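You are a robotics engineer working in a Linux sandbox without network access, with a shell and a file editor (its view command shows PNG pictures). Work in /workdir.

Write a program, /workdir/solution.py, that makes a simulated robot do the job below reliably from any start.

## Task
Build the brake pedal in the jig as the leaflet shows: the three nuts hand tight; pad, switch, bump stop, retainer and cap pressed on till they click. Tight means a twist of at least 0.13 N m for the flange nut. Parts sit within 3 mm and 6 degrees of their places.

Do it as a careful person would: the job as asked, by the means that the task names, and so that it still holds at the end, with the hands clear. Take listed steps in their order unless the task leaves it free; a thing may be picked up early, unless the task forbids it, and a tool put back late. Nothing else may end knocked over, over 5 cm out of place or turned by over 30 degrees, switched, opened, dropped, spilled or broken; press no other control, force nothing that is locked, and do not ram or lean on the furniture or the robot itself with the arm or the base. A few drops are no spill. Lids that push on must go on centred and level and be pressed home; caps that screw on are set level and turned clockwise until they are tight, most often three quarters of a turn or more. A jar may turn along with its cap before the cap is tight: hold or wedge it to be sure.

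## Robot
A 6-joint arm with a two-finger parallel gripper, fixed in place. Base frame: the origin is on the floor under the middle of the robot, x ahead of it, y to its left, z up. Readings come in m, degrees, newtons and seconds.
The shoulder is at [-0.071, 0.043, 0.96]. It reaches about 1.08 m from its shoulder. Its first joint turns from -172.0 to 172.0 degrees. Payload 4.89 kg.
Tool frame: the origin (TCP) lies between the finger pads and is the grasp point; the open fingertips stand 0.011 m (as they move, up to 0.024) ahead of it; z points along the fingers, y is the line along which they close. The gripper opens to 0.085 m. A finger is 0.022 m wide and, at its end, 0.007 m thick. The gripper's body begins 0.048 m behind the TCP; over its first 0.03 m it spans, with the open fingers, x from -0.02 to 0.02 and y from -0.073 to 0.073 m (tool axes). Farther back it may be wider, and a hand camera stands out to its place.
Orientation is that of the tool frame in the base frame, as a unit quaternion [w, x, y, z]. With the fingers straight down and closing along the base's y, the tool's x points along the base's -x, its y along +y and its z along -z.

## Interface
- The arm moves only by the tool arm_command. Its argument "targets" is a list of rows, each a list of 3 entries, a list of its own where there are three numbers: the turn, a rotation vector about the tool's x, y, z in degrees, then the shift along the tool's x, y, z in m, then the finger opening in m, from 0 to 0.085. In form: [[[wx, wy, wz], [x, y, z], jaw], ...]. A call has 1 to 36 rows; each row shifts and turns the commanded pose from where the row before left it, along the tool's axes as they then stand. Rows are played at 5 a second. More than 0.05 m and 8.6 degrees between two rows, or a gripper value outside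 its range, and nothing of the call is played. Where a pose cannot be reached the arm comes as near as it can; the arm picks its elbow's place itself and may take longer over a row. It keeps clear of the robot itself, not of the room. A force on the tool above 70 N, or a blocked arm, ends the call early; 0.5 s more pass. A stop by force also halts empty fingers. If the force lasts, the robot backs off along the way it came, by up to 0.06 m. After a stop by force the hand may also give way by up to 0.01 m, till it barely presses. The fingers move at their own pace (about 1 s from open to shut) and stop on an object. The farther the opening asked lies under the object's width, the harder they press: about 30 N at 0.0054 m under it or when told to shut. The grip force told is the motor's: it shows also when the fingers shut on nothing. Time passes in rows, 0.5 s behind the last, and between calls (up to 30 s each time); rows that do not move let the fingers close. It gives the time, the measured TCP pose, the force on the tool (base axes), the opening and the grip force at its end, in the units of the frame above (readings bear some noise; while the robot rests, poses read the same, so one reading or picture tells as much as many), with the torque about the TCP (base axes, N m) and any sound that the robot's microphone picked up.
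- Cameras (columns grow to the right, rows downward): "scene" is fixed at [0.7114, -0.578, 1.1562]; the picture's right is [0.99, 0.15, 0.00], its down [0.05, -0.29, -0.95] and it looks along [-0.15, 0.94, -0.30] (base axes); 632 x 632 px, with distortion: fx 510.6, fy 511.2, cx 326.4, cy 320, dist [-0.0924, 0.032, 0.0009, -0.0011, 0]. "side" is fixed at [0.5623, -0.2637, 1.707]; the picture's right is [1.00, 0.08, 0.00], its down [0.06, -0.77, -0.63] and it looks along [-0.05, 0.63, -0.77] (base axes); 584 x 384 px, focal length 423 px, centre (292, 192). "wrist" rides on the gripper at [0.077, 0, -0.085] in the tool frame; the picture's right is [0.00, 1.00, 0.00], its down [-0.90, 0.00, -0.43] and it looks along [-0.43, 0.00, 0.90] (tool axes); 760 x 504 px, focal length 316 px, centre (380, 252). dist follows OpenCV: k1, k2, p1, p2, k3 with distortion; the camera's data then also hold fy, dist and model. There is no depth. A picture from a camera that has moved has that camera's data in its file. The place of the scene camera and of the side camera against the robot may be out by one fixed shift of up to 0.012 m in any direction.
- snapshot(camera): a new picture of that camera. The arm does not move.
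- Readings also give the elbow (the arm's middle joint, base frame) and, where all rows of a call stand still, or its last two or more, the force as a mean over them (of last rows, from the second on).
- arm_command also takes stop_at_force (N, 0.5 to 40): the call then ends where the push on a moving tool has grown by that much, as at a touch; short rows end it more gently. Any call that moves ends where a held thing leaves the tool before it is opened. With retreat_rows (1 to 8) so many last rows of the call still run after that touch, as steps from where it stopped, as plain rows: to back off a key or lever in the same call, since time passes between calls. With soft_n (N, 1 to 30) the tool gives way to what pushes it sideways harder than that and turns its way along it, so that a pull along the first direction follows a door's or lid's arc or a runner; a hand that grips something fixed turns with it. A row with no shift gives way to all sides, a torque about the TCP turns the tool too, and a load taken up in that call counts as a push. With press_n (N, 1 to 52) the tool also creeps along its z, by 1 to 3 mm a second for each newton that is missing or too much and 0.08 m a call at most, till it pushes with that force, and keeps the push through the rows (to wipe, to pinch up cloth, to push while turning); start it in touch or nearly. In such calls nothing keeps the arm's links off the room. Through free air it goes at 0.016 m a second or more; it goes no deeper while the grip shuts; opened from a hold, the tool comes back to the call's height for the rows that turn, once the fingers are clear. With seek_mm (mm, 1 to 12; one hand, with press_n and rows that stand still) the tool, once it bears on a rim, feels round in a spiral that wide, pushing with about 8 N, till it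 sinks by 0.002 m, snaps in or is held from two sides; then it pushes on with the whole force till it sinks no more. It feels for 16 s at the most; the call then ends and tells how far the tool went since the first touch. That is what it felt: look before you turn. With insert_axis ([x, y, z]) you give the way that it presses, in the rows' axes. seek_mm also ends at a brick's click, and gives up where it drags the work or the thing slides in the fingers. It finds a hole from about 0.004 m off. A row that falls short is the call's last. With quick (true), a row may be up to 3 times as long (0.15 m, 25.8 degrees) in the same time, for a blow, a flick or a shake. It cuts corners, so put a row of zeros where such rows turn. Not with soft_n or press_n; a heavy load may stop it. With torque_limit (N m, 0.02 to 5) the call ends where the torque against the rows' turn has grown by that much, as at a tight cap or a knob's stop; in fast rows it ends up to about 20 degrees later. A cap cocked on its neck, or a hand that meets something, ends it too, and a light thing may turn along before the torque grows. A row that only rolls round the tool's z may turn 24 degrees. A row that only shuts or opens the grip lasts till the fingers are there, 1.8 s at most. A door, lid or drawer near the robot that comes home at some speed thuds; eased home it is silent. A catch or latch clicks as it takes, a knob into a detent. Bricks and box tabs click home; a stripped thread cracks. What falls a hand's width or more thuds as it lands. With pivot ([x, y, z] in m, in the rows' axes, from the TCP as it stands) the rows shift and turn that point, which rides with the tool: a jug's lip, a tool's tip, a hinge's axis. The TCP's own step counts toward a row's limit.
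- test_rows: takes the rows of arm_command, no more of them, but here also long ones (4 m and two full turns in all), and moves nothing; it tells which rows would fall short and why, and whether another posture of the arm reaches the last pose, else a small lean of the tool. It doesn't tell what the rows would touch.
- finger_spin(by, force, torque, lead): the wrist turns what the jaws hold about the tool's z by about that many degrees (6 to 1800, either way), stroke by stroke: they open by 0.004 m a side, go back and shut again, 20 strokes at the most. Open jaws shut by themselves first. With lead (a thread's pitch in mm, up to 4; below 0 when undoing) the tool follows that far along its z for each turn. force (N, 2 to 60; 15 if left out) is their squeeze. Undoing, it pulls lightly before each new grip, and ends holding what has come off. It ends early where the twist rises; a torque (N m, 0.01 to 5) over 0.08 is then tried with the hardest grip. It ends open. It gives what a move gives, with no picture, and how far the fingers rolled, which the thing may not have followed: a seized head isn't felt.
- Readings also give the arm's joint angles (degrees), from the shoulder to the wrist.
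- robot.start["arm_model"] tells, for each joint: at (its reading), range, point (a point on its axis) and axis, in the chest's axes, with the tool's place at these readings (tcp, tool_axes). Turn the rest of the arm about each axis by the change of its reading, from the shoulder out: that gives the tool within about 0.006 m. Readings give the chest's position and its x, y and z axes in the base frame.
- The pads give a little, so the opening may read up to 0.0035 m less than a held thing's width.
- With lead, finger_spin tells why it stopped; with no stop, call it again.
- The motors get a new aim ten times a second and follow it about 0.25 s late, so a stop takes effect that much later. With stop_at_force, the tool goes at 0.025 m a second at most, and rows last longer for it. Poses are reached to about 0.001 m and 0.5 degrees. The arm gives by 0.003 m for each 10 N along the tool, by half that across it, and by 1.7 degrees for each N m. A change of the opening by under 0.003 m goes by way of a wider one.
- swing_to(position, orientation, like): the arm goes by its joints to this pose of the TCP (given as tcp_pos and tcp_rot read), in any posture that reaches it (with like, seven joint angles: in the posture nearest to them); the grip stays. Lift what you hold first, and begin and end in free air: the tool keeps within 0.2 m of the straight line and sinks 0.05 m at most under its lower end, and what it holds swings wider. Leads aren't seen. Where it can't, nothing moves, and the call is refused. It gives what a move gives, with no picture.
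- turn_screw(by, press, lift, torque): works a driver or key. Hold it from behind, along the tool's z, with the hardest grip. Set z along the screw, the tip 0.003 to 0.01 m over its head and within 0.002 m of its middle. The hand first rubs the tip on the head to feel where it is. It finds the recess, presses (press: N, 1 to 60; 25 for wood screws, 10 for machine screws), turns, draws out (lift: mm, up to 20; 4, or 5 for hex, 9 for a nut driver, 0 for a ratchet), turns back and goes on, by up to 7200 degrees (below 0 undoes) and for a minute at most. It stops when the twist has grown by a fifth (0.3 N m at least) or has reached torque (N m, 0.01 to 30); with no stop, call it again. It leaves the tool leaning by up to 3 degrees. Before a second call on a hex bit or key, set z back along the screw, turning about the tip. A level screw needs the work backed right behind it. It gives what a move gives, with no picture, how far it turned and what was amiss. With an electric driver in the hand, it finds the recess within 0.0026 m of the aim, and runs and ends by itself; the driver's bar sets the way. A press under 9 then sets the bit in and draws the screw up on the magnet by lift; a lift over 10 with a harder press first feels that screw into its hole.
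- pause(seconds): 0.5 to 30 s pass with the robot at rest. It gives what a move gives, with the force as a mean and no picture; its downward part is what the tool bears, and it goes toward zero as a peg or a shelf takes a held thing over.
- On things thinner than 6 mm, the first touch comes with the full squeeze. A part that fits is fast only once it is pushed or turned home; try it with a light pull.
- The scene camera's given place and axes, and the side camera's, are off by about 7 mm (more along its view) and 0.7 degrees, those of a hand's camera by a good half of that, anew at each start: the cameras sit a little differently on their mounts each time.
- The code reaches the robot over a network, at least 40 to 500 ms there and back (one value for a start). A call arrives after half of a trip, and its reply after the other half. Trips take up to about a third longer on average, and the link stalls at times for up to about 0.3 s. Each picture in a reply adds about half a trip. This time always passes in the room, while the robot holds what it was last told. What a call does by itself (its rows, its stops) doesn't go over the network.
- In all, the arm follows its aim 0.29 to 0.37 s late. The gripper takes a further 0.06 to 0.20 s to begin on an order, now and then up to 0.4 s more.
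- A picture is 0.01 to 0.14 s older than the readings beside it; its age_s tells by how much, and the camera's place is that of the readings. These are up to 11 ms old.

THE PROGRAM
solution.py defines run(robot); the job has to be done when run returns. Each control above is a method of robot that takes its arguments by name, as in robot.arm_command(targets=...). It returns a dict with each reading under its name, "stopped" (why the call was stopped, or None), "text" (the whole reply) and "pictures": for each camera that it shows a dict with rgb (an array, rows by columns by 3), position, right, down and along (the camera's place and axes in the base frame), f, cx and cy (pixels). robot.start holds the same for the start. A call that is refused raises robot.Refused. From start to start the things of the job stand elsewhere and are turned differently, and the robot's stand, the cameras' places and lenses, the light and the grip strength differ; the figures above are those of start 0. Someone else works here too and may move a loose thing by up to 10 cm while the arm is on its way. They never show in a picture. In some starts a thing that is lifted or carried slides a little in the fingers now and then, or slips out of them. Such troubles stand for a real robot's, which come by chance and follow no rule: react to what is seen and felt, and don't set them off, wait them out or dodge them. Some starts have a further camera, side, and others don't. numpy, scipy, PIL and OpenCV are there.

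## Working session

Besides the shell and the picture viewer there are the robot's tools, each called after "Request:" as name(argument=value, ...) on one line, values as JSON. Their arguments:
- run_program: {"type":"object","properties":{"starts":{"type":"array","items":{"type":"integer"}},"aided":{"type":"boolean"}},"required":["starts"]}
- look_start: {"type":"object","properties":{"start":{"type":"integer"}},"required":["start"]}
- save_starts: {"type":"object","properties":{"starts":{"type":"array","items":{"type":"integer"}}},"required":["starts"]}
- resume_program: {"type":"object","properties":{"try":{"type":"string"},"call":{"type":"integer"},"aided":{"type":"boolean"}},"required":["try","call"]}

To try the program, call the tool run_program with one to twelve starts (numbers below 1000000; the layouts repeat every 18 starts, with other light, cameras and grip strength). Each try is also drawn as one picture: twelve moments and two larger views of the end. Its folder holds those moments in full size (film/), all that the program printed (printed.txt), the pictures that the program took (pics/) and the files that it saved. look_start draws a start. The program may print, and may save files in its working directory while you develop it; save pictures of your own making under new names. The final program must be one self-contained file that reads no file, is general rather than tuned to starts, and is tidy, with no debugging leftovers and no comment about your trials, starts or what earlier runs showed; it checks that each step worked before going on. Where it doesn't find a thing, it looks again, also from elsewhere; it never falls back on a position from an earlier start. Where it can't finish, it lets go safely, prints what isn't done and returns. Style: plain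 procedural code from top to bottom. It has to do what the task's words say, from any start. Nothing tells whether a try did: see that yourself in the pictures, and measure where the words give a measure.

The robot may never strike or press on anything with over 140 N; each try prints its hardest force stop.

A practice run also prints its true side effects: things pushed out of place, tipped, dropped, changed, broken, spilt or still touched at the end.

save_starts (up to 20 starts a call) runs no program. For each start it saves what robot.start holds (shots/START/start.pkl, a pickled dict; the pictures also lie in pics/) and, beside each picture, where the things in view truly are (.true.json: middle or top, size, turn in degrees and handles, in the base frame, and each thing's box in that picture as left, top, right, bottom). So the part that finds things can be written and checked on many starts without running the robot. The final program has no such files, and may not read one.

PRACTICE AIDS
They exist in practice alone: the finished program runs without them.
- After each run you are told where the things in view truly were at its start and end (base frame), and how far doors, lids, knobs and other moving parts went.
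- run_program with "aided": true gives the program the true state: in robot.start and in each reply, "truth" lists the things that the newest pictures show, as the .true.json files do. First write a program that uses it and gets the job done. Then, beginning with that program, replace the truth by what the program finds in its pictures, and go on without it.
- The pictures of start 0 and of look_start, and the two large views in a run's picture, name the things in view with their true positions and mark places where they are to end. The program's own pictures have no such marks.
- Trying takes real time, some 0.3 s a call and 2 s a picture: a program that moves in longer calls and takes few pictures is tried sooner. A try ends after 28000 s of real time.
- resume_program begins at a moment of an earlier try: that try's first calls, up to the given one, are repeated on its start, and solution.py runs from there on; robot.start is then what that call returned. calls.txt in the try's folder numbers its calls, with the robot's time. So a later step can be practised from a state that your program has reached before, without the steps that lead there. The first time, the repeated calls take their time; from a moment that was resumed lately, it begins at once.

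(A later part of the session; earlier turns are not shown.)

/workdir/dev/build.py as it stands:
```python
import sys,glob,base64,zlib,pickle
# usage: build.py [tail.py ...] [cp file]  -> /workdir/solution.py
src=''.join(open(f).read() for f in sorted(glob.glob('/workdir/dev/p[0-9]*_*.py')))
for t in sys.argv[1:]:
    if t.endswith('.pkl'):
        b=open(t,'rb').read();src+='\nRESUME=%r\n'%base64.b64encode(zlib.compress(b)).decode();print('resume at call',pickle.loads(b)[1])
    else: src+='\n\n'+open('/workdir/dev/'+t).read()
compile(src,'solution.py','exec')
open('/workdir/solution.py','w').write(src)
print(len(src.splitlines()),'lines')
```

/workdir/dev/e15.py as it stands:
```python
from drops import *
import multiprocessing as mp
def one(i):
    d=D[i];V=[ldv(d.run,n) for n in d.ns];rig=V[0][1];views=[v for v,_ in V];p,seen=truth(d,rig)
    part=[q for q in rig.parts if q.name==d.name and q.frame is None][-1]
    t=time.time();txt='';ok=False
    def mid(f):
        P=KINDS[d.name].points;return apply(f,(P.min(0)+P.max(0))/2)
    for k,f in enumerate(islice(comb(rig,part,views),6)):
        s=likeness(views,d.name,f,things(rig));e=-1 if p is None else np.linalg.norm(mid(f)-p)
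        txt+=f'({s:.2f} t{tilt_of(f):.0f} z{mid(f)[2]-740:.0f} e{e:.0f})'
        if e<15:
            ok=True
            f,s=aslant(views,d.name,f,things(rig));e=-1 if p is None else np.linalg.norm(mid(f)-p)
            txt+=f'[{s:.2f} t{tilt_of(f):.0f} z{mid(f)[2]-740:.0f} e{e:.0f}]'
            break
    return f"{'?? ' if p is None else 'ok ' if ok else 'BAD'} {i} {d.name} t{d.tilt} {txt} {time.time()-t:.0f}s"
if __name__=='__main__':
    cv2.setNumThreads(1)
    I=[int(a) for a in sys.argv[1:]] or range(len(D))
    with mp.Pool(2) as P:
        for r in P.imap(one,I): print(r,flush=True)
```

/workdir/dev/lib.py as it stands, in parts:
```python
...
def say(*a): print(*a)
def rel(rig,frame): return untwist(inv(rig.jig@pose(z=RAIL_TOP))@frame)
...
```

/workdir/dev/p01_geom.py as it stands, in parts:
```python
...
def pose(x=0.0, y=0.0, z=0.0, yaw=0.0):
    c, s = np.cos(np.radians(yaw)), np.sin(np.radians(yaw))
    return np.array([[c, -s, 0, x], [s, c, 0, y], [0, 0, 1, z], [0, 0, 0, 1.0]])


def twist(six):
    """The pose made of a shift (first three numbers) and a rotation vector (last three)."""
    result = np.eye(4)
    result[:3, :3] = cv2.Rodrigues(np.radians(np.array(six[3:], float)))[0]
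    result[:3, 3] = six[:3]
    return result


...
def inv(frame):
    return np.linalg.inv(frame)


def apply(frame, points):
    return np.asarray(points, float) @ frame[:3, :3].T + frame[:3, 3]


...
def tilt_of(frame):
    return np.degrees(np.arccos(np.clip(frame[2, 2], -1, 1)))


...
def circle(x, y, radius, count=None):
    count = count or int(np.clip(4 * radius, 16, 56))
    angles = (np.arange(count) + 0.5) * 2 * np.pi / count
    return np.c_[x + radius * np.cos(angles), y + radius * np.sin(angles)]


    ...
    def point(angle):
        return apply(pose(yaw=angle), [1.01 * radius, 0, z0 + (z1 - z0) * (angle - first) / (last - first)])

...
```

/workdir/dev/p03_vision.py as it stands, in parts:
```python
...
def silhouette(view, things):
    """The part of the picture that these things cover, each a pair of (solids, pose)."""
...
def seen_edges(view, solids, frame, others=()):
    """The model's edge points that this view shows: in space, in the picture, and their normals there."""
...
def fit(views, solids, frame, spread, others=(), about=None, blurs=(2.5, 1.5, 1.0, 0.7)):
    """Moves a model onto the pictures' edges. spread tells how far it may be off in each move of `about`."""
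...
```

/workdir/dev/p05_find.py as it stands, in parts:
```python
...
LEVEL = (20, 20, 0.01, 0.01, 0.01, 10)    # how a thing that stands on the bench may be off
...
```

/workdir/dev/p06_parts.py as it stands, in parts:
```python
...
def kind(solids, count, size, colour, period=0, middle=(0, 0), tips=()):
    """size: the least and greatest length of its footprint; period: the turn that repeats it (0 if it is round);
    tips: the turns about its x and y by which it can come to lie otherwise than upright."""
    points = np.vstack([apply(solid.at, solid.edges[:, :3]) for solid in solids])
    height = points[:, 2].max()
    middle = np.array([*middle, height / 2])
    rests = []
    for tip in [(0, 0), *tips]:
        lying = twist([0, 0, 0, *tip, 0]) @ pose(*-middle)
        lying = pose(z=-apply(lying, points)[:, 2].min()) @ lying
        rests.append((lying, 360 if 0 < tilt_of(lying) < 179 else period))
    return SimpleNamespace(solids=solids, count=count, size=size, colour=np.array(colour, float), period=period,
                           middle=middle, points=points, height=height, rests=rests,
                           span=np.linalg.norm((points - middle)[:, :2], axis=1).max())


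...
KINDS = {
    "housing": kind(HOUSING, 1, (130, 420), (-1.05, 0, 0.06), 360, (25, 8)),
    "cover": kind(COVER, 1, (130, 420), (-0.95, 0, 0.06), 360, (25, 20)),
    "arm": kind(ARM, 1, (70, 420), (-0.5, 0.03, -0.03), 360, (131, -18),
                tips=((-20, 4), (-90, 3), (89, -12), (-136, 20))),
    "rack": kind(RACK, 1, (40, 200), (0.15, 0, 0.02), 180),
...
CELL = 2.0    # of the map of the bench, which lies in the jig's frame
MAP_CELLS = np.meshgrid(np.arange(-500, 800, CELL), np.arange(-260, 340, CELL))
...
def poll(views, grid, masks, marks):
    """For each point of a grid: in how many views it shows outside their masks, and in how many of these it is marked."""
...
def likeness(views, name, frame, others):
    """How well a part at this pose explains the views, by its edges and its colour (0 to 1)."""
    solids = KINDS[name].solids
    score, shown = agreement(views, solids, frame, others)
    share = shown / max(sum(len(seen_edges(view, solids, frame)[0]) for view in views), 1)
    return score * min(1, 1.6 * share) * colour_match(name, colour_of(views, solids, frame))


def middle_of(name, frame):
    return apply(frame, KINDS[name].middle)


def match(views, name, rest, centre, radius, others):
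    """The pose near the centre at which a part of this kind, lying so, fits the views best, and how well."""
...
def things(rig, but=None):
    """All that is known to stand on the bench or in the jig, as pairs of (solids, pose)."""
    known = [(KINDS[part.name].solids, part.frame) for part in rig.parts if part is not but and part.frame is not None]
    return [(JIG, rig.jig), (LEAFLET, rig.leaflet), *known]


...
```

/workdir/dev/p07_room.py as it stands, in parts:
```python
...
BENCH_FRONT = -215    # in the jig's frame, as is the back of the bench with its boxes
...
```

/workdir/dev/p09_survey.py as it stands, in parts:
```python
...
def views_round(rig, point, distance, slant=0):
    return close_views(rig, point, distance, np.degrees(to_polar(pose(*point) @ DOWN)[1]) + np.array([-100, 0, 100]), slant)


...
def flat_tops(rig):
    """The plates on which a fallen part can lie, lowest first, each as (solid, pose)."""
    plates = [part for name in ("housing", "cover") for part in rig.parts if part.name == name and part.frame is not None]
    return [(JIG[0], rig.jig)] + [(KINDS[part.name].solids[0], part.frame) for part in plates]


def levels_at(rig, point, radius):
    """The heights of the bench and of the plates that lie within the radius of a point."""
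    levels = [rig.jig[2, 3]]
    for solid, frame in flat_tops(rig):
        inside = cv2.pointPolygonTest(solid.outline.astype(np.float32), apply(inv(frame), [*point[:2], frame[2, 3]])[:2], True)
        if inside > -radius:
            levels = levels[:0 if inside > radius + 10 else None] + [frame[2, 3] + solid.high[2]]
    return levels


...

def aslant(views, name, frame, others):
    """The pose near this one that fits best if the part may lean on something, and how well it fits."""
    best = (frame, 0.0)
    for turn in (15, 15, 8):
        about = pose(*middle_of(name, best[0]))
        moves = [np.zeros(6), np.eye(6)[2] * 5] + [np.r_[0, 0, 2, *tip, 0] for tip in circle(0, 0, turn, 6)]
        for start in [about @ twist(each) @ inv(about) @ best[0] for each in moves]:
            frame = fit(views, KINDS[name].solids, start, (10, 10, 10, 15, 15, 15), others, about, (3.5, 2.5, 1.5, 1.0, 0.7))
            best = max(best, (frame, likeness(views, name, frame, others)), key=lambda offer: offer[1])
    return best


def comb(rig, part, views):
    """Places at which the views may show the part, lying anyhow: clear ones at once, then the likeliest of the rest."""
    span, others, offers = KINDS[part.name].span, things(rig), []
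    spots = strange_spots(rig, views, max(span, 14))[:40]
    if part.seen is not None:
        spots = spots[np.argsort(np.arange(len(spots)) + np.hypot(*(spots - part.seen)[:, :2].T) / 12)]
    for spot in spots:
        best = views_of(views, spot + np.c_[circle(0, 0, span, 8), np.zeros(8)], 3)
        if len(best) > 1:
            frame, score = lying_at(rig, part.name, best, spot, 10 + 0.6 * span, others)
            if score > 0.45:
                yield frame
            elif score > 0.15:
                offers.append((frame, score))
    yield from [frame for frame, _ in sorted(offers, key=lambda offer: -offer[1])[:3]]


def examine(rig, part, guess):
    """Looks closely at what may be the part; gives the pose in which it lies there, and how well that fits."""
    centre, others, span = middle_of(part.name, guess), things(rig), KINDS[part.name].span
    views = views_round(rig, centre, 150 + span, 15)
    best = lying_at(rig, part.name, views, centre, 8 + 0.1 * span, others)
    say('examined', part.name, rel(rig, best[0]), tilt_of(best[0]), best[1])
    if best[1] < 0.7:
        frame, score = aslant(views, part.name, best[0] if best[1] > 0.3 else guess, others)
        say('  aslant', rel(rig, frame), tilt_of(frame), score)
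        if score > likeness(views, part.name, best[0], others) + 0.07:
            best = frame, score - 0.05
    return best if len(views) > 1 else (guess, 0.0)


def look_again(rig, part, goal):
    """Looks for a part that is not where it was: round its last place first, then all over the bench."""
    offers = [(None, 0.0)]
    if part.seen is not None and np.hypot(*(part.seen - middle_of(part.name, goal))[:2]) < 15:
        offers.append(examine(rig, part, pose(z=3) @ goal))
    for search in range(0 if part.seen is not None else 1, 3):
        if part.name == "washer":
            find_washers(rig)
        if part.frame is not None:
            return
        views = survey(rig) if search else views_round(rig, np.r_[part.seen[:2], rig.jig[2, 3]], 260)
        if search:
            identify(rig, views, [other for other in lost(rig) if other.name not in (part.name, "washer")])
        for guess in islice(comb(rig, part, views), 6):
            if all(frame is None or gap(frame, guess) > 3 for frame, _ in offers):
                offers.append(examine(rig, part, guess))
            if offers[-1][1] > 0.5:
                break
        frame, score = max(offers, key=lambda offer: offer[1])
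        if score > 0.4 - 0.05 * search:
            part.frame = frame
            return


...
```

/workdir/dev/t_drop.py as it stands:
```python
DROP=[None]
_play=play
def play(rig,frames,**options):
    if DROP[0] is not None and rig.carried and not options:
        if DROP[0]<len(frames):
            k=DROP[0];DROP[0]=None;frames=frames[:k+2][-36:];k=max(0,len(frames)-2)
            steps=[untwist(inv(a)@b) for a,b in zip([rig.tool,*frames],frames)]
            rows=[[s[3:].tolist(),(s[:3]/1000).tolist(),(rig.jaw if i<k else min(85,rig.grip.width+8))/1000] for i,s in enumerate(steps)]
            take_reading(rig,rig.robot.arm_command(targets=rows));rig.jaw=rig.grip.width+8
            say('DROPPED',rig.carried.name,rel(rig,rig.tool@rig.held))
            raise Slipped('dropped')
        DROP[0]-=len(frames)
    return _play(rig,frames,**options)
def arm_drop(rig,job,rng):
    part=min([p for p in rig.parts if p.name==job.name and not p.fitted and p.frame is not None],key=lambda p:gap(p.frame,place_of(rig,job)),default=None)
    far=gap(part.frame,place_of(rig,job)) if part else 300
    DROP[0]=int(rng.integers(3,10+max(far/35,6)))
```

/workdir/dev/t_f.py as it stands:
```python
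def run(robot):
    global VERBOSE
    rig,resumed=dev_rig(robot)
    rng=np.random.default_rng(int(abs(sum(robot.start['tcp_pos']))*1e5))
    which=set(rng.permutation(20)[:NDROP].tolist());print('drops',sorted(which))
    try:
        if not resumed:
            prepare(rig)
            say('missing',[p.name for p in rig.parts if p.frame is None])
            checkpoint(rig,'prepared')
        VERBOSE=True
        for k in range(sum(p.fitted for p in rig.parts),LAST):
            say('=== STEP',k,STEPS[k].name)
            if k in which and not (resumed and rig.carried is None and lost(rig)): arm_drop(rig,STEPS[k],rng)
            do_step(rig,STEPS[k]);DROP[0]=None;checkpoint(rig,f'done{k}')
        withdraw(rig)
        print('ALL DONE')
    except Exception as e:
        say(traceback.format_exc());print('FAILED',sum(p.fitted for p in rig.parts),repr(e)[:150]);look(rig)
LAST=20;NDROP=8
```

View /workdir/m.png

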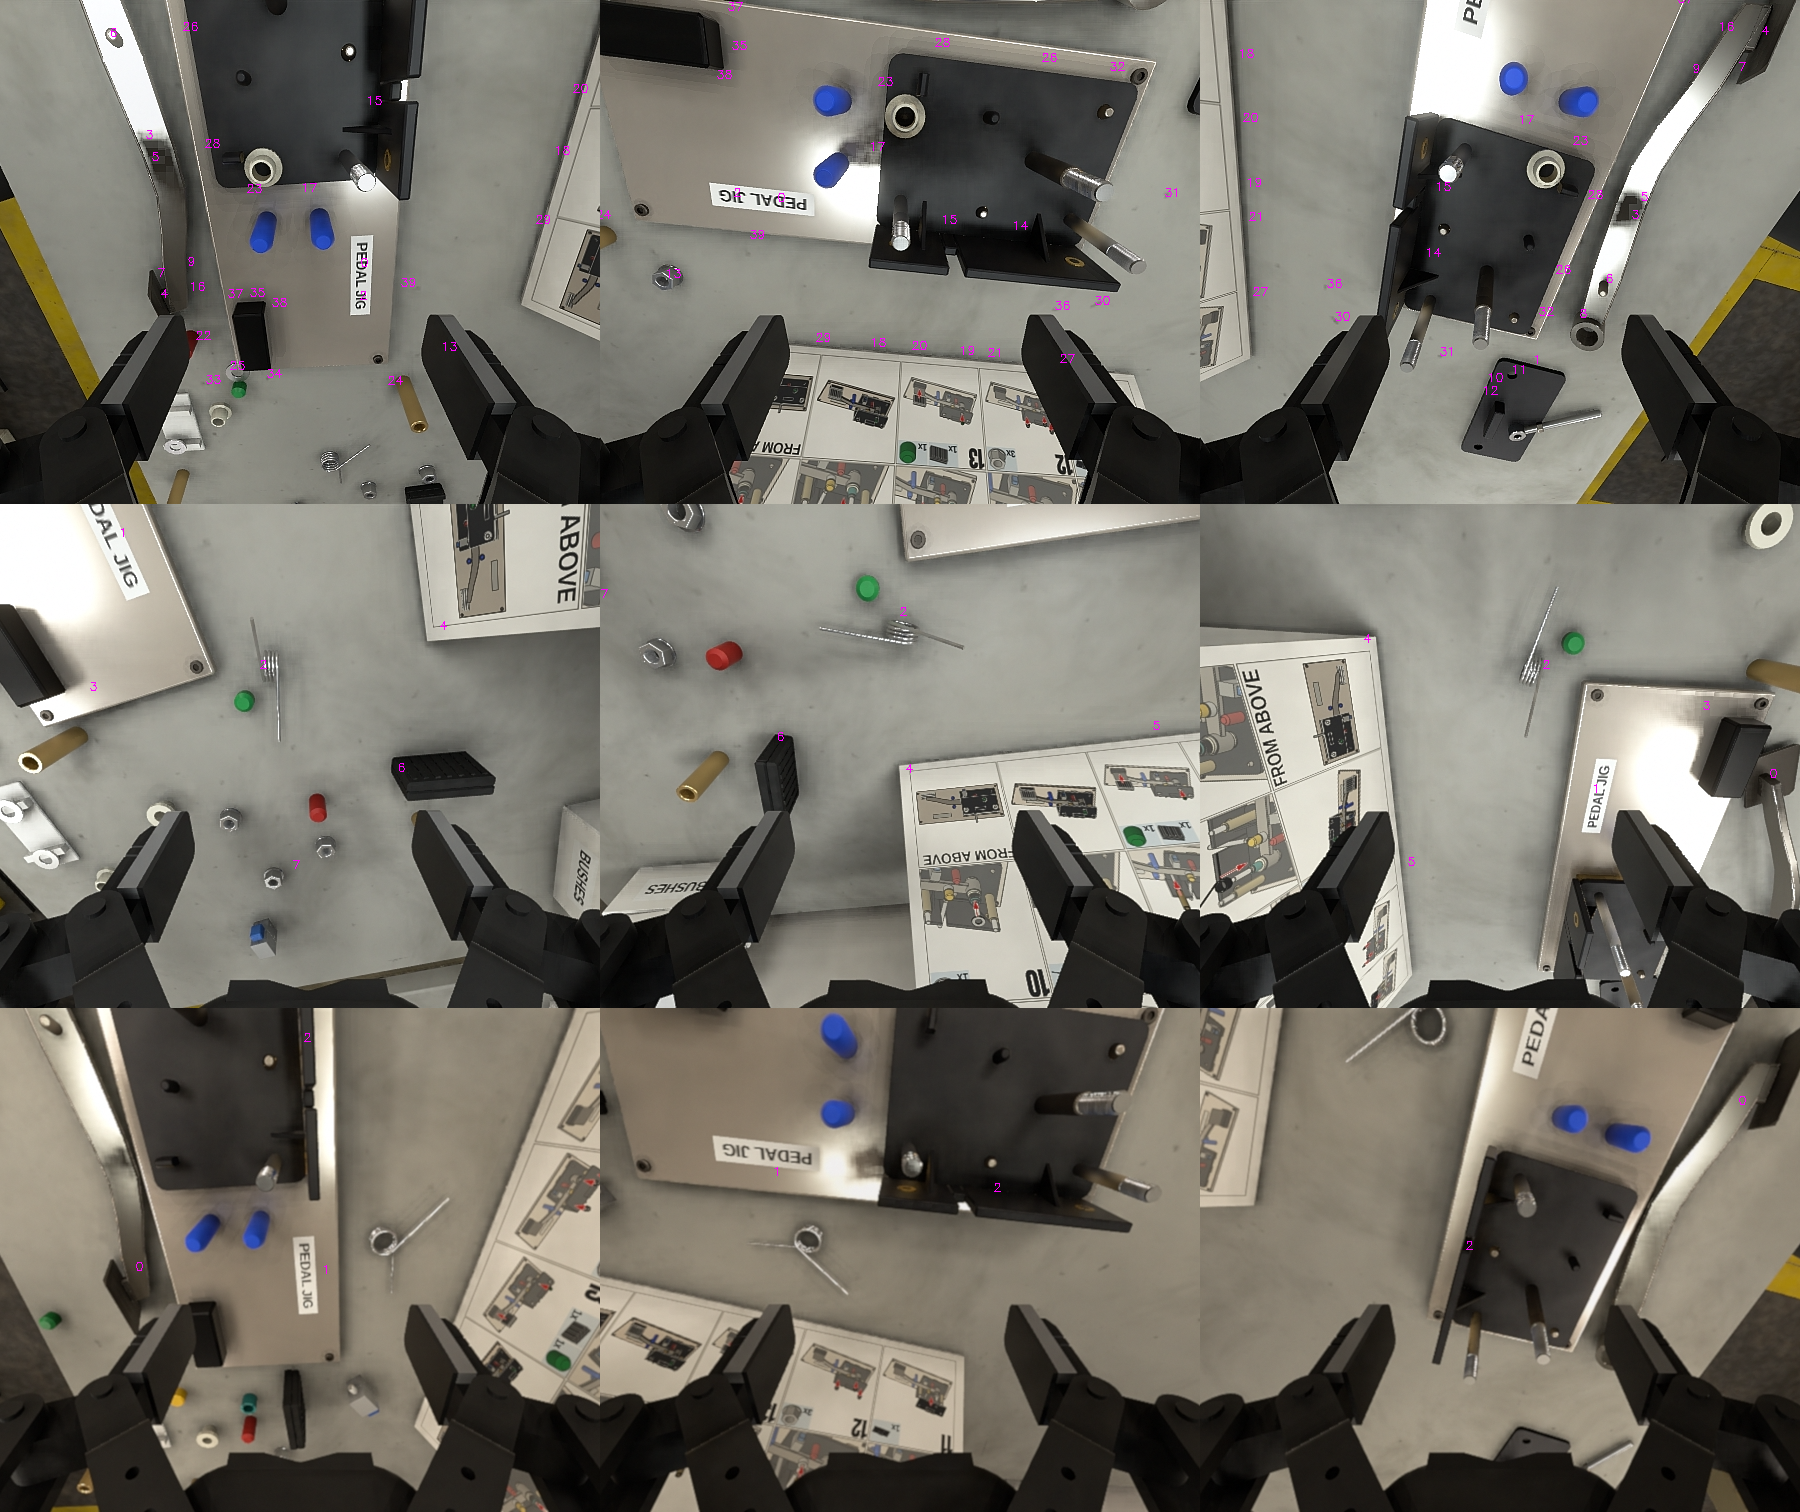

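```bash
cd /workdir/dev; python - <<'E'
s=open('p09_survey.py').read()
a=s.index('def levels_at(');b=s.index('def comb(')
s=s[:a]+'''def level_at(rig, point):
    """The height of the bench, or of the topmost plate, at a point."""
    level = rig.jig[2, 3]
    for solid, frame in flat_tops(rig):
        if cv2.pointPolygonTest(solid.outline.astype(np.float32), apply(inv(frame), [*point[:2], frame[2, 3]])[:2], False) > 0:
            level = frame[2, 3] + solid.high[2]
    return level


def strange_spots(rig, views, size):
    """The places where the views show most edges that no known thing explains, within patches of this size."""
    x, y = MAP_CELLS
    heights, plates = np.zeros(x.shape, np.float32), flat_tops(rig)
    for solid, frame in plates:
        corners = apply(inv(rig.jig) @ frame, np.c_[solid.outline, np.full(len(solid.outline), solid.high[2])])
        cv2.fillPoly(heights, [np.round((corners[:, :2] - [x.min(), y.min()]) / CELL).astype(np.int32)], corners[0, 2])
    grid = apply(rig.jig, np.dstack([x, y, heights + 4]))
    others = [([solid], frame) for solids, frame in things(rig) for solid in solids
              if apply(frame @ solid.at, solid.edges[:, :3])[:, 2].max() > level_at(rig, apply(frame, solid.centre)) + 1]
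    masks = [silhouette(view, others) for view in views]
    for view, mask in zip(views, masks):
        for solid, frame in plates:
            for column, row in np.round(seen_edges(view, [solid], frame, things(rig))[1]).astype(int):
                mask[row, column] = 1
    marks = [np.clip(view.strength / (2 * view.grain) - 1, 0, 1).astype(np.float32) for view in views]
    seen, votes = poll(views, grid, masks, marks)
    density = ndimage.gaussian_filter(votes / np.maximum(seen, 2) * (y > BENCH_FRONT), size / CELL / 2)
    peaks = (density == ndimage.maximum_filter(density, int(size / CELL) + 1)) & (density > 0.01)
    return grid[peaks][np.argsort(-density[peaks])]


def lying_at(rig, name, views, point, radius, others):
    """The best of the ways in which a part can lie near this point, and how well it fits. Tall ways count for less,
    as do those at another height than the ground there."""
    heights = np.array([middle_of(name, lying)[2] for lying, _ in KINDS[name].rests])
    offers = []
    for level in {level_at(rig, near) for near in [point, *circle(*point[:2], 0.6 * radius, 8)]}:
        for rest, odds in zip(KINDS[name].rests, (heights.min() / heights) ** 0.1):
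            frame, score = match(views, name, rest, (*point[:2], level), radius, others)
            offers.append((frame, score * odds * (1 if level == level_at(rig, middle_of(name, frame)) else 0.75)))
    return max(offers, key=lambda offer: offer[1])


def aslant(rig, views, name, frame, others):
    """The pose near this one that fits best if the part may lean on something, and how well it fits."""
    sort, best = KINDS[name], (frame, 0.0)
    for turn in (20, 15, 8):
        about = pose(*middle_of(name, best[0]))
        moves = [np.zeros(6), np.eye(6)[2] * 5] + [np.r_[0, 0, 3, *tip, 0] for tip in circle(0, 0, turn, 6)]
        for start in [about @ twist(each) @ inv(about) @ best[0] for each in moves]:
            frame = fit(views, sort.solids, start, (10, 10, 10, 15, 15, 15), others, about, (3.5, 2.5, 1.5, 1.0, 0.7))
            if apply(frame, sort.points)[:, 2].min() > rig.jig[2, 3] - 2.5:
                best = max(best, (frame, likeness(views, name, frame, others)), key=lambda offer: offer[1])
    return best


'''+s[b:]
s=s.replace('''    span, others, offers = KINDS[part.name].span, things(rig), []
    spots = strange_spots(rig, views, max(span, 14))[:40]''','''    bulk, others, offers = KINDS[part.name].bulk, things(rig), []
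    spots = strange_spots(rig, views, max(bulk, 14))[:40]''').replace("circle(0, 0, span, 8), np.zeros(8)], 3)","circle(0, 0, bulk, 8), np.zeros(8)], 3)").replace("spot, 10 + 0.6 * span, others)","spot, 10 + 0.6 * bulk, others)")
a=s.index('def examine(');b=s.index('def look_again(')
s=s[:a]+'''def examine(rig, part, guess):
    """Looks closely at what may be the part; gives the pose in which it lies there, and how well that fits."""
    centre, others, span = middle_of(part.name, guess), things(rig), KINDS[part.name].span
    views = views_round(rig, centre, 150 + span, 15)
    if len(views) < 2:
        return guess, 0.0
    frame, score = lying_at(rig, part.name, views, centre, 8 + 0.1 * span, others)
    say('examined', part.name, rel(rig, frame), tilt_of(frame), score)
    if score < 0.7:
        leaning, leaning_score = aslant(rig, views, part.name, frame if score > 0.3 else guess, others)
        say('  aslant', rel(rig, leaning), tilt_of(leaning), leaning_score)
        differs = np.linalg.norm(leaning[2, :3] - frame[2, :3]) > 0.09 or abs(leaning[2, 3] - frame[2, 3]) > 3
        if differs and leaning_score > likeness(views, part.name, frame, others) + 0.07:
            return leaning, leaning_score - 0.05
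    return frame, score


'''+s[b:]
open('p09_survey.py','w').write(s)
s=open('p06_parts.py').read()
s=s.replace('''    return SimpleNamespace(solids=solids, count=count, size=size, colour=np.array(colour, float), period=period,
                           middle=middle, points=points, height=height, rests=rests,
                           span=np.linalg.norm((points - middle)[:, :2], axis=1).max())''','''    spread = np.linalg.norm((points - middle)[:, :2], axis=1)
    return SimpleNamespace(solids=solids, count=count, size=size, colour=np.array(colour, float), period=period,
                           middle=middle, points=points, height=height, rests=rests, span=spread.max(),
                           bulk=1.3 * np.median(spread))''')
open('p06_parts.py','w').write(s)
s=open('e15.py').read().replace("aslant(views,","aslant(rig,views,");open('e15.py','w').write(s)
E
python -c "
from lib import *
print({k:(round(v.span),round(v.bulk)) for k,v in KINDS.items()})"
OMP_NUM_THREADS=1 python e15.py 10 53 28 16 80 92 70 34 60 73 9 2 27 40 0 1 3
```

```text
{'housing': (100, 94), 'cover': (86, 67), 'arm': (148, 140), 'rack': (54, 44), 'rod': (55, 53), 'pad': (35, 33), 'switch': (24, 21), 'spring': (61, 14), 'spacer': (8, 11), 'bump stop': (8, 10), 'retainer': (9, 12), 'sleeve': (9, 12), 'cap': (8, 10), 'lower bush': (13, 12), 'upper bush': (13, 12), 'nut': (11, 12), 'washer': (13, 17)}
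ok  10 upper bush t0.0 (0.70 t180 z36 e1)[0.73 t180 z34 e2] 3s
ok  53 spring t0.0 (0.53 t0 z6 e2)[0.55 t1 z6 e1] 13s
ok  28 spring t90.0 (0.45 t90 z37 e246)(0.41 t90 z25 e7)[0.66 t90 z31 e2] 122s
ok  16 spring t180.0 (0.44 t0 z6 e5)[0.00 t0 z6 e5] 100s
ok  80 spring t153.0 (0.47 t90 z25 e303)(0.41 t0 z6 e8)[0.59 t25 z6 e5] 110s
ok  92 spring t90.0 (0.56 t90 z25 e2)[0.53 t99 z24 e3] 15s
ok  70 lower bush t34.0 (0.46 t180 z8 e6)[0.00 t180 z8 e6] 2s
BAD 34 washer t90.0 (0.44 t0 z1 e142)(0.56 t90 z13 e75)(0.43 t0 z1 e302) 8s
ok  60 washer t0.0 (0.48 t0 z1 e4)[0.67 t6 z2 e3] 3s
ok  73 washer t0.0 (0.48 t0 z1 e0)[0.49 t9 z2 e1] 3s
ok  9 washer t180.0 (0.61 t0 z1 e66)(0.78 t0 z1 e0)[0.79 t1 z1 e0] 3s
ok  2 rod t10.0 (0.46 t0 z6 e3)[0.00 t0 z6 e3] 4s
ok  27 rod t90.0 (0.44 t90 z7 e3)[0.47 t73 z6 e4] 13s
ok  40 spring t0.0 (0.58 t0 z18 e2)[0.60 t1 z20 e2] 12s
ok  0 arm t21.0 (0.68 t20 z23 e0)[0.68 t21 z22 e1] 30s
ok  1 cover t0.0 (0.79 t0 z10 e1)[0.80 t1 z10 e1] 7s
ok  3 pad t90.0 (0.56 t90 z8 e1)[0.56 t90 z9 e1] 10s
```

```bash
cd /workdir/dev; python - <<'E'
s=open('p09_survey.py').read()
s=s.replace('''            if apply(frame, sort.points)[:, 2].min() > rig.jig[2, 3] - 2.5:
                best = max(best, (frame, likeness(views, name, frame, others)), key=lambda offer: offer[1])
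''','''            sunk = rig.jig[2, 3] - apply(frame, sort.points)[:, 2].min()
            if sunk > 1:
                frame = fit(views, sort.solids, pose(z=sunk) @ frame, LEVEL, others, about, (1.5, 1.0, 0.7))
            best = max(best, (frame, likeness(views, name, frame, others)), key=lambda offer: offer[1])
''')
open('p09_survey.py','w').write(s)
E
OMP_NUM_THREADS=1 python e15.py 2 70 56 58; rm -rf /tmp/dev_bak7; cp -r /workdir/dev /tmp/dev_bak7; python build.py t_dev.py t_drop.py t_f.py
```

```text
ok  2 rod t10.0 (0.46 t0 z6 e3)[0.53 t10 z10 e1] 5s
ok  70 lower bush t34.0 (0.46 t180 z8 e6)[0.43 t176 z9 e6] 4s
ok  56 spacer t90.0 (0.56 t90 z8 e1)[0.52 t94 z10 e3] 3s
ok  58 bump stop t0.0 (0.69 t0 z14 e1)[0.69 t0 z14 e1] 2s
2012 lines
```

Request:
run_program(starts=[19,20,21,23,24,26,28,31], aided=true)

```text
start 19: the program ran to its end; ended at 3169 s after 1200 calls; force stops 0; side effects: none; picture: runs/034_start19/film.png
truly, at the start (base frame, m): pedal housing middle [0.389, 0.993, 0.786], turned 132.0 degrees; bare pedal arm middle [0.323, 0.549, 0.763], turned -49.0 degrees; thrust washer middle [0.567, 0.288, 0.753], turned -37.0 degrees; flanged bush middle [0.986, 0.456, 0.748], turned -44.0 degrees; spacer tube middle [0.447, 0.421, 0.768], turned -116.0 degrees; thrust washer middle [0.61, 0.253, 0.753], turned -45.0 degrees; flanged bush middle [0.774, 0.336, 0.748], turned -26.0 degrees; spacer tube middle [0.777, 0.271, 0.768], turned 58.0 degrees; push rod middle [0.169, 0.804, 0.745], turned -165.0 degrees; spring sleeve middle [0.623, 0.7, 0.748], turned 75.0 degrees; return spring middle [0.832, 0.439, 0.747], turned 86.0 degrees; housing cover middle [0.238, 0.91, 0.751], turned -72.0 degrees; ribbed pad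 middle [0.837, 0.581, 0.765], turned 129.0 degrees; rod retainer middle [0.656, 0.309, 0.746], turned 44.0 degrees; bump stop middle [0.633, 0.351, 0.754], turned -170.0 degrees; stop lamp switch middle [0.736, 0.587, 0.755], turned -129.0 degrees
truly, at the end (base frame, m): pedal housing middle [0.447, 0.645, 0.808], turned -45.0 degrees; bare pedal arm middle [0.506, 0.555, 0.797], turned -45.0 degrees; thrust washer middle [0.424, 0.658, 0.769], turned -14.0 degrees; flanged bush middle [0.424, 0.657, 0.778], turned 171.0 degrees; spacer tube middle [0.423, 0.713, 0.796], turned -92.0 degrees; thrust washer middle [0.424, 0.658, 0.82], turned -29.0 degrees; flanged bush middle [0.424, 0.658, 0.796], turned -9.0 degrees; spacer tube middle [0.514, 0.622, 0.796], turned 88.0 degrees; push rod middle [0.491, 0.654, 0.796], turned 134.0 degrees; spring sleeve middle [0.424, 0.658, 0.812], turned -107.0 degrees; return spring middle [0.446, 0.665, 0.811], turned -45.0 degrees; housing cover middle [0.455, 0.654, 0.834], turned -45.0 degrees; ribbed pad middle [0.567, 0.452, 0.8], turned -44.0 degrees; rod retainer middle [0.459, 0.622, 0.808], turned -134.0 degrees; bump stop middle [0.433, 0.615, 0.782], turned -139.0 degrees; stop lamp switch middle [0.456, 0.573, 0.783], turned -45.0 degrees
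drops [4, 7, 8, 9, 10, 13, 16, 17]
ALL DONE

start 20: the program ran to its end; ended at 2631 s after 940 calls; force stops 0; side effects: none; picture: runs/034_start20/film.png
truly, at the start (base frame, m): 
truly, at the end (base frame, m): pedal housing middle [0.447, 0.574, 0.808], turned -45.0 degrees; bare pedal arm middle [0.506, 0.484, 0.797], turned -45.0 degrees; thrust washer middle [0.424, 0.587, 0.769], turned -49.0 degrees; flanged bush middle [0.424, 0.587, 0.778], turned 14.0 degrees; spacer tube middle [0.423, 0.643, 0.796], turned 79.0 degrees; thrust washer middle [0.424, 0.587, 0.82], turned -27.0 degrees; flanged bush middle [0.424, 0.587, 0.796], turned 15.0 degrees; spacer tube middle [0.514, 0.552, 0.796], turned -154.0 degrees; push rod middle [0.491, 0.583, 0.796], turned -45.0 degrees; spring sleeve middle [0.424, 0.587, 0.812], turned 135.0 degrees; return spring middle [0.446, 0.594, 0.811], turned -46.0 degrees; housing cover middle [0.456, 0.583, 0.834], turned -45.0 degrees; ribbed pad middle [0.566, 0.381, 0.8], turned -46.0 degrees; rod retainer middle [0.459, 0.552, 0.808], turned 29.0 degrees; bump stop middle [0.434, 0.544, 0.782], turned 136.0 degrees; stop lamp switch middle [0.457, 0.502, 0.783], turned -44.0 degrees
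drops [2, 4, 8, 9, 10, 14, 16, 17]
ALL DONE

start 21: the program ran to its end; ended at 3078 s after 1099 calls; force stops 0; side effects: none; picture: runs/034_start21/film.png
truly, at the start (base frame, m): pedal housing middle [0.822, 0.425, 0.786], turned -39.0 degrees; bare pedal arm middle [0.454, 0.178, 0.763], turned -64.0 degrees; thrust washer middle [0.46, -0.145, 0.753], turned -90.0 degrees; flanged bush middle [0.813, -0.262, 0.748], turned 30.0 degrees; spacer tube middle [0.524, -0.293, 0.768], turned 103.0 degrees; thrust washer middle [0.45, -0.205, 0.753], turned -98.0 degrees; flanged bush middle [0.535, -0.183, 0.748], turned -104.0 degrees; spacer tube middle [0.795, -0.106, 0.768], turned -11.0 degrees; push rod middle [0.446, 0.47, 0.745], turned -172.0 degrees; spring sleeve middle [0.588, -0.217, 0.748], turned -69.0 degrees; return spring middle [0.66, -0.329, 0.747], turned 117.0 degrees; housing cover middle [0.59, 0.467, 0.751], turned -115.0 degrees; ribbed pad middle [0.815, -0.169, 0.765], turned 159.0 degrees; rod retainer middle [0.773, -0.005, 0.746], turned 51.0 degrees; bump stop middle [0.599, -0.14, 0.754], turned -148.0 degrees; stop lamp switch middle [0.749, -0.246, 0.755], turned -165.0 degrees
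truly, at the end (base frame, m): pedal housing middle [0.622, 0.19, 0.808], turned -90.0 degrees; bare pedal arm middle [0.601, 0.084, 0.797], turned -90.0 degrees; thrust washer middle [0.615, 0.215, 0.769], turned -72.0 degrees; flanged bush middle [0.615, 0.215, 0.778], turned 82.0 degrees; spacer tube middle [0.653, 0.127, 0.796], turned 140.0 degrees; thrust washer middle [0.615, 0.215, 0.82], turned -94.0 degrees; flanged bush middle [0.615, 0.215, 0.796], turned -57.0 degrees; spacer tube middle [0.654, 0.255, 0.796], turned 25.0 degrees; push rod middle [0.66, 0.164, 0.796], turned 90.0 degrees; spring sleeve middle [0.615, 0.215, 0.812], turned 25.0 degrees; return spring middle [0.635, 0.204, 0.811], turned -90.0 degrees; housing cover middle [0.635, 0.19, 0.834], turned -90.0 degrees; ribbed pad middle [0.571, -0.032, 0.8], turned -90.0 degrees; rod retainer middle [0.615, 0.164, 0.808], turned 29.0 degrees; bump stop middle [0.591, 0.178, 0.782], turned -110.0 degrees; stop lamp switch middle [0.578, 0.132, 0.783], turned -90.0 degrees
drops [2, 4, 7, 8, 12, 15, 16, 18]
ALL DONE

start 23: the program ran to its end; ended at 3204 s after 1138 calls; force stops 0; side effects: none; picture: runs/034_start23/film.png
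truly, at the start (base frame, m): 
truly, at the end (base frame, m): pedal housing middle [0.553, 0.539, 0.808], turned -45.0 degrees; bare pedal arm middle [0.613, 0.449, 0.797], turned -44.0 degrees; thrust washer middle [0.53, 0.552, 0.769], turned -32.0 degrees; flanged bush middle [0.531, 0.551, 0.778], turned -170.0 degrees; spacer tube middle [0.529, 0.607, 0.796], turned 71.0 degrees; thrust washer middle [0.53, 0.552, 0.82], turned -33.0 degrees; flanged bush middle [0.531, 0.552, 0.796], turned -8.0 degrees; spacer tube middle [0.621, 0.517, 0.796], turned 85.0 degrees; push rod middle [0.598, 0.548, 0.796], turned -45.0 degrees; return spring middle [0.553, 0.558, 0.811], turned -45.0 degrees; housing cover middle [0.562, 0.548, 0.834], turned -45.0 degrees; ribbed pad middle [0.675, 0.347, 0.8], turned -44.0 degrees; rod retainer middle [0.567, 0.516, 0.808], turned 46.0 degrees; bump stop middle [0.54, 0.509, 0.782], turned -157.0 degrees; stop lamp switch middle [0.563, 0.467, 0.783], turned -44.0 degrees; shaft cap middle [0.53, 0.552, 0.851], turned -116.0 degrees
drops [3, 6, 7, 9, 13, 14, 15, 18]
ALL DONE

start 24: the program ran to its end; ended at 4117 s after 1228 calls; force stops 0; side effects: none; picture: runs/034_start24/film.png
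truly, at the start (base frame, m): 
truly, at the end (base frame, m): pedal housing middle [0.482, 0.539, 0.808], turned -45.0 degrees; bare pedal arm middle [0.541, 0.449, 0.797], turned -45.0 degrees; thrust washer middle [0.459, 0.552, 0.769], turned 112.0 degrees; flanged bush middle [0.459, 0.552, 0.778], turned 4.0 degrees; spacer tube middle [0.55, 0.516, 0.796], turned -59.0 degrees; thrust washer middle [0.649, 0.147, 0.753], turned -46.0 degrees; flanged bush middle [0.459, 0.552, 0.796], turned -32.0 degrees; spacer tube middle [0.459, 0.608, 0.796], turned 63.0 degrees; push rod middle [0.527, 0.548, 0.796], turned -46.0 degrees; spring sleeve middle [0.46, 0.552, 0.812], turned -144.0 degrees; return spring middle [0.749, 0.279, 0.746], turned -51.0 degrees; housing cover middle [0.401, 0.716, 0.751], turned 28.0 degrees; ribbed pad middle [0.773, 0.325, 0.765], turned 1.0 degrees; rod retainer middle [0.494, 0.517, 0.808], turned 115.0 degrees; bump stop middle [0.469, 0.509, 0.782], turned 175.0 degrees; stop lamp switch middle [0.491, 0.466, 0.783], turned -47.0 degrees
drops [1, 6, 9, 12, 13, 14, 16, 19]
FAILED 12 Trouble('the spring could not be fitted')

start 26: the program ran to its end; ended at 3540 s after 1413 calls; force stops 0; side effects: none; picture: runs/034_start26/film.png
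truly, at the start (base frame, m): pedal housing middle [0.273, 0.828, 0.786], turned 140.0 degrees; bare pedal arm middle [0.256, 0.41, 0.763], turned -36.0 degrees; thrust washer middle [0.464, 0.18, 0.752], turned -50.0 degrees; flanged bush middle [0.585, 0.127, 0.748], turned -135.0 degrees; spacer tube middle [0.501, 0.253, 0.768], turned 16.0 degrees; thrust washer middle [0.507, 0.147, 0.753], turned -47.0 degrees; flanged bush middle [0.601, 0.221, 0.748], turned -46.0 degrees; spacer tube middle [0.687, 0.194, 0.768], turned 112.0 degrees; push rod middle [0.105, 0.612, 0.745], turned -120.0 degrees; spring sleeve middle [0.549, 0.061, 0.748], turned 45.0 degrees; return spring middle [0.775, 0.385, 0.747], turned -127.0 degrees; housing cover middle [0.201, 0.684, 0.751], turned -43.0 degrees; ribbed pad middle [0.871, 0.338, 0.765], turned -65.0 degrees; rod retainer middle [0.748, 0.246, 0.746], turned -152.0 degrees; bump stop middle [0.381, 0.258, 0.754], turned -180.0 degrees; stop lamp switch middle [0.668, 0.039, 0.755], turned 13.0 degrees
truly, at the end (base frame, m): pedal housing middle [0.341, 0.539, 0.808], turned -45.0 degrees; bare pedal arm middle [0.4, 0.449, 0.797], turned -45.0 degrees; flanged bush middle [0.318, 0.551, 0.778], turned -90.0 degrees; spacer tube middle [0.318, 0.608, 0.796], turned 45.0 degrees; thrust washer middle [0.425, 0.442, 0.792], turned -45.0 degrees; flanged bush middle [0.318, 0.552, 0.796], turned -9.0 degrees; spacer tube middle [0.408, 0.517, 0.796], turned 144.0 degrees; push rod middle [0.386, 0.548, 0.796], turned -46.0 degrees; spring sleeve middle [0.319, 0.551, 0.812], turned 103.0 degrees; return spring middle [0.341, 0.558, 0.811], turned -44.0 degrees; housing cover middle [0.201, 0.684, 0.751],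 turned -43.0 degrees; ribbed pad middle [0.871, 0.338, 0.765], turned -65.0 degrees; rod retainer middle [0.354, 0.517, 0.808], turned -33.0 degrees; bump stop middle [0.328, 0.509, 0.782], turned -149.0 degrees; stop lamp switch middle [0.351, 0.467, 0.783], turned -45.0 degrees; shaft cap middle [0.744, 0.18, 0.746], turned -123.0 degrees
drops [1, 2, 3, 4, 7, 13, 14, 15]
FAILED 13 Trouble('the washer could not be fitted')

start 28: the program ran to its end; ended at 2704 s after 964 calls; force stops 0; side effects: none; picture: runs/034_start28/film.png
truly, at the start (base frame, m): pedal housing middle [0.3, 0.716, 0.786], turned 132.0 degrees; bare pedal arm middle [0.328, 0.363, 0.763], turned -45.0 degrees; thrust washer middle [0.498, 0.152, 0.753], turned -45.0 degrees; flanged bush middle [0.544, 0.183, 0.748], turned -41.0 degrees; spacer tube middle [0.578, 0.048, 0.768], turned -2.0 degrees; thrust washer middle [0.533, 0.108, 0.753], turned -36.0 degrees; flanged bush middle [0.595, 0.156, 0.748], turned -38.0 degrees; spacer tube middle [0.667, 0.353, 0.768], turned 27.0 degrees; push rod middle [0.133, 0.511, 0.745], turned -141.0 degrees; spring sleeve middle [0.655, 0.003, 0.748], turned 118.0 degrees; return spring middle [0.645, 0.238, 0.747], turned -39.0 degrees; housing cover middle [0.159, 0.591, 0.751], turned -48.0 degrees; ribbed pad middle [0.885, 0.195, 0.765], turned 134.0 degrees; rod retainer middle [0.441, 0.178, 0.746], turned -163.0 degrees; bump stop middle [0.46, 0.241, 0.754], turned -138.0 degrees; stop lamp switch middle [0.723, 0.135, 0.755], turned 96.0 degrees
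truly, at the end (base frame, m): pedal housing middle [0.376, 0.504, 0.808], turned -45.0 degrees; bare pedal arm middle [0.436, 0.414, 0.797], turned -44.0 degrees; thrust washer middle [0.354, 0.516, 0.769], turned -13.0 degrees; flanged bush middle [0.353, 0.516, 0.778], turned 70.0 degrees; spacer tube middle [0.443, 0.482, 0.796], turned 15.0 degrees; thrust washer middle [0.354, 0.516, 0.82], turned 116.0 degrees; flanged bush middle [0.353, 0.516, 0.796], turned 7.0 degrees; spacer tube middle [0.353, 0.572, 0.796], turned 30.0 degrees; push rod middle [0.421, 0.512, 0.796], turned -45.0 degrees; spring sleeve middle [0.353, 0.516, 0.812], turned 175.0 degrees; return spring middle [0.376, 0.522, 0.811], turned -46.0 degrees; housing cover middle [0.385, 0.512, 0.834], turned -45.0 degrees; ribbed pad middle [0.498, 0.311, 0.8], turned -45.0 degrees; rod retainer middle [0.389, 0.481, 0.808], turned -155.0 degrees; bump stop middle [0.363, 0.473, 0.782], turned -99.0 degrees; stop lamp switch middle [0.385, 0.431, 0.783], turned -45.0 degrees
drops [1, 2, 10, 11, 13, 16, 17, 18]
ALL DONE

start 31: the program ran to its end; ended at 2202 s after 777 calls; force stops 0; side effects: none; picture: runs/034_start31/film.png
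truly, at the start (base frame, m): 
truly, at the end (base frame, m): pedal housing middle [0.412, 0.539, 0.808], turned -45.0 degrees; bare pedal arm middle [0.317, 0.412, 0.763], turned -37.0 degrees; thrust washer middle [0.537, 0.169, 0.749], turned -33.0 degrees; flanged bush middle [0.782, 0.203, 0.748], turned 106.0 degrees; spacer tube middle [0.47, 0.227, 0.768], turned -125.0 degrees; thrust washer middle [0.577, 0.144, 0.753], turned -43.0 degrees; flanged bush middle [0.608, 0.247, 0.75], turned -92.0 degrees; spacer tube middle [0.693, 0.357, 0.768], turned 36.0 degrees; push rod middle [0.13, 0.556, 0.745], turned -145.0 degrees; spring sleeve middle [0.664, 0.329, 0.748], turned 31.0 degrees; return spring middle [0.596, 0.53, 0.747], turned 14.0 degrees; housing cover middle [0.165, 0.66, 0.751], turned -55.0 degrees; ribbed pad middle [0.739, 0.384, 0.765], turned -62.0 degrees; rod retainer middle [0.751, 0.116, 0.746], turned 38.0 degrees; bump stop middle [0.507, 0.262, 0.754], turned -27.0 degrees; stop lamp switch middle [0.861, 0.299, 0.755], turned -27.0 degrees
drops [1, 2, 3, 7, 11, 12, 13, 19]
FAILED 1 Trouble('the washer could not be fitted')
```

```bash
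cd /workdir/dev; cat lg2.sh; f(){ grep -v '  >\|  view\|Traceback\|File \|\^\^\|raise \|^ *[a-z_]* *[=(]\|^$' ../runs/034_start$1/log.txt | sed -n "/=== STEP $2 /,\$p" | cut -c1-190 | head -${3:-60}; }; f 31 1 70
```

```text
#!/bin/bash
# log without robot calls, except those that heard something
grep -v "  view " /workdir/runs/$1/log.txt | awk '!/  > / || /heard/' | sed -e 's/stopped in row/stop/; s/the force on the tool changed by as much as was asked[^{]*/force /; s/arm_command/ac/; s/np.float64//g; s/  */ /g; s/ T \[[^]]*\]//; s/.mean force.: \[[^]]*\],*//' | cut -c1-${2:-200}
[67 310s] === STEP 1 washer
[67 310s] part at [ 363.57 -165.07  -10.     -0.      0.   -179.91] 0.0
[67 310s] grip True {'width': 25.8, 'cost': 0.0, 'under': 4.5, 'shut': 0.0, 'opening': 37.8, 'margin': np.float64(4.856795605217883)} 90.0 0.0
[72 314s] held 26.0 30.3
[74 316s] DROPPED washer [ 363.74 -165.02   47.8    -0.03    0.   -179.93]
[74 316s] MISHAP etch
<run_path>.Slipped: dropped
[75 316s] SLIPPED washer [ 363.82 -165.12   70.21 -127.24  127.08    0.3 ]
[78 318s] CHECKPOINT slip78 call 78 clock 192.4
[96 351s] examined washer [405.69  30.12 -22.     0.     0.    45.04] 0.0 0.23
[96 353s]   aslant [ 399.49   32.06   -5.51 -123.57  130.56   -0.22] 179.73 0.65
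[96 353s] part at [ 399.49   32.06   -5.51 -123.57  130.56   -0.22] 179.73
[96 357s] grip False {'width': np.float64(25.74773117479259), 'cost': -1.6, 'under': 11, 'shut': 0.0, 'opening': np.float64(37.74773117479259), 'margin': 1.5} 0.2 38.0
[103 363s] held 25.6 31.5
[105 365s] aside [380.74 -49.33  -9.16  32.22 -83.75  33.3 ]
[130 407s] examined washer [247.34 -68.61   2.87 -69.39  69.21  69.39] 90.0 0.24
[130 409s]   aslant [243.24 -60.88  16.01 -59.08  33.71  51.12] 65.44 0.37
[136 416s] examined washer [273.39 -55.79 -10.     0.     0.    45.04] 0.0 0.04
[136 418s]   aslant [270.58 -65.     9.3  -79.1   80.74  66.33] 103.44 0.28
[142 426s] examined washer [486.31 -17.22 -22.     0.     0.    45.04] 0.0 0.27
[142 429s]   aslant [483.89 -18.51 -13.44 -21.17  36.94  39.13] 41.7 0.23
[182 491s] examined washer [290.77  72.51 -10.     0.     0.    45.04] 0.0 0.19
[182 493s]   aslant [296.9   72.08  -6.87 -15.03  80.62  -9.23] 81.9 0.29
[188 500s] examined washer [211.8   44.69   2.87 -68.81  69.59  68.81] 90.0 0.21
[188 502s]   aslant [213.94  44.88   5.06 -71.74  72.02  67.39] 93.58 0.33
[194 510s] examined washer [209.97  46.78   2.87  69.49  69.15 -69.49] 90.0 0.2
[194 511s]   aslant [203.63  47.03   7.01  65.78  68.05 -72.51] 86.44 0.4
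[228 568s] examined washer [275.06  83.39  -9.13 -69.24  69.31  69.24] 90.0 0.33
[228 570s]   aslant [274.24  83.54  -8.98 -74.42  74.49  65.85] 97.05 0.42
[234 578s] examined washer [-229.92 -169.11  -22.      0.      0.     45.04] 0.0 0.18
[234 580s]   aslant [-228.43 -169.68  -13.01   45.23   -1.04   39.21] 44.31 0.19
[240 590s] examined washer [ 11.54  68.72   2.88 -69.09  69.41  69.09] 90.0 0.0
[240 591s]   aslant [ -1.31  64.71   3.39 -75.34  94.71  68.09] 109.37 0.01
[240 591s] part at [203.63  47.03   7.01  65.78  68.05 -72.51] 86.44
[240 592s] grip False {'width': np.float64(25.729924352588682), 'cost': np.float64(3.266709423356792), 'under': 11, 'shut': 0.0, 'opening': np.float64(37.72992435258868), 'margin': 8} 2.02 3
[242 595s] MISSED
[260 634s] examined washer [209.17  44.72   2.87 -69.11  69.39  69.11] 90.0 0.21
[260 635s]   aslant [203.17  45.07   6.27 -71.55  72.23  67.54] 93.56 0.37
[268 648s] examined washer [104.46 242.88  -9.12 -51.88  78.74  51.88] 90.0 0.09
[268 649s]   aslant [ 116.99  252.2    -9.17  119.04   10.94 -128.44] 85.81 0.17
[308 718s] examined washer [ 296.24   66.64   -9.13  117.29   19.07 -117.29] 90.0 0.13
[308 720s]   aslant [ 300.21   64.13   -9.02 -124.04  -15.1   116.13] 93.78 0.36
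[314 729s] examined washer [214.21  44.71   2.87 -69.78  68.96  69.78] 90.0 0.2
[314 731s]   aslant [212.25  47.28   6.63 -81.19  57.82  52.33] 94.87 0.32
[320 739s] examined washer [211.01  44.76   2.87 -68.9   69.53  68.9 ] 90.0 0.21
[320 740s]   aslant [205.75  47.24   9.95 -74.26  67.91  63.57] 93.53 0.33
[354 796s] examined washer [275.86  83.54  -9.13 -69.31  69.27  69.31] 90.0 0.35
[354 797s]   aslant [283.76  83.49  -8.99 -69.64  78.38  69.75] 95.74 0.43
[360 806s] examined washer [-56.82  77.13 -10.     0.     0.    45.04] 0.0 0.11
[360 808s]   aslant [-54.15  83.37  -9.   -70.37  77.3   70.  ] 95.41 0.09
[366 817s] examined washer [-227.47 -170.28  -22.      0.      0.     45.04] 0.0 0.2
[366 819s]   aslant [-227.12 -172.21  -15.95  -26.48   12.2    54.18] 28.05 0.2
[366 819s] part at [275.86  83.54  -9.13 -69.31  69.27  69.31] 90.0
[366 820s] grip False {'width': np.float64(25.738852658508392), 'cost': 28.0, 'under': 11, 'shut': 0.0, 'opening': np.float64(32.73885265850839), 'margin': 0.5} 180.0 40.0
[370 827s] MISSED
[389 868s] examined washer [273.69  83.26  -9.13 -69.44  69.18  69.44] 90.0 0.35
[389 870s]   aslant [279.19  83.41  -9.01 -74.69  70.53  63.29] 95.42 0.44
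[395 878s] examined washer [231.73  83.58  -9.13 -69.36  69.23  69.36] 90.0 0.33
[395 880s]   aslant [232.05  83.25  -9.03 -81.08  58.05  54.48] 94.52 0.57
[395 880s] part at [232.05  83.25  -9.03 -81.08  58.05  54.48] 94.52
[395 880s] grip False {'width': np.float64(25.73785799027469), 'cost': 28.0, 'under': 11, 'shut': 0.0, 'opening': np.float64(32.73785799027469), 'margin': 0.5} -161.85 40.0
[400 887s] not held False 33.3 0.0
[402 887s] MISSED
[421 929s] examined washer [ 91.22  83.67  -9.12 -69.37  69.22  69.37] 90.0 0.08
[421 932s]   aslant [ 84.43  83.59  -9.08 -74.69  63.47  61.65] 91.62 0.12
[427 944s] examined washer [-37.32  83.49   2.88 -72.59  67.09  72.59] 90.0 0.11
[427 948s]   aslant [-47.79  84.64  -6.59  73.9   69.49 -64.68] 94.0 0.31
[433 958s] examined washer [265.66  83.55  -9.13 -69.15  69.36  69.15] 90.0 0.32
[433 962s]   aslant [267.39  83.36  -9.   -76.48  67.61  61.68] 95.2 0.47
[439 970s] examined washer [524.53  32.21 -22.     0.     0.    45.04] 0.0 0.27
```

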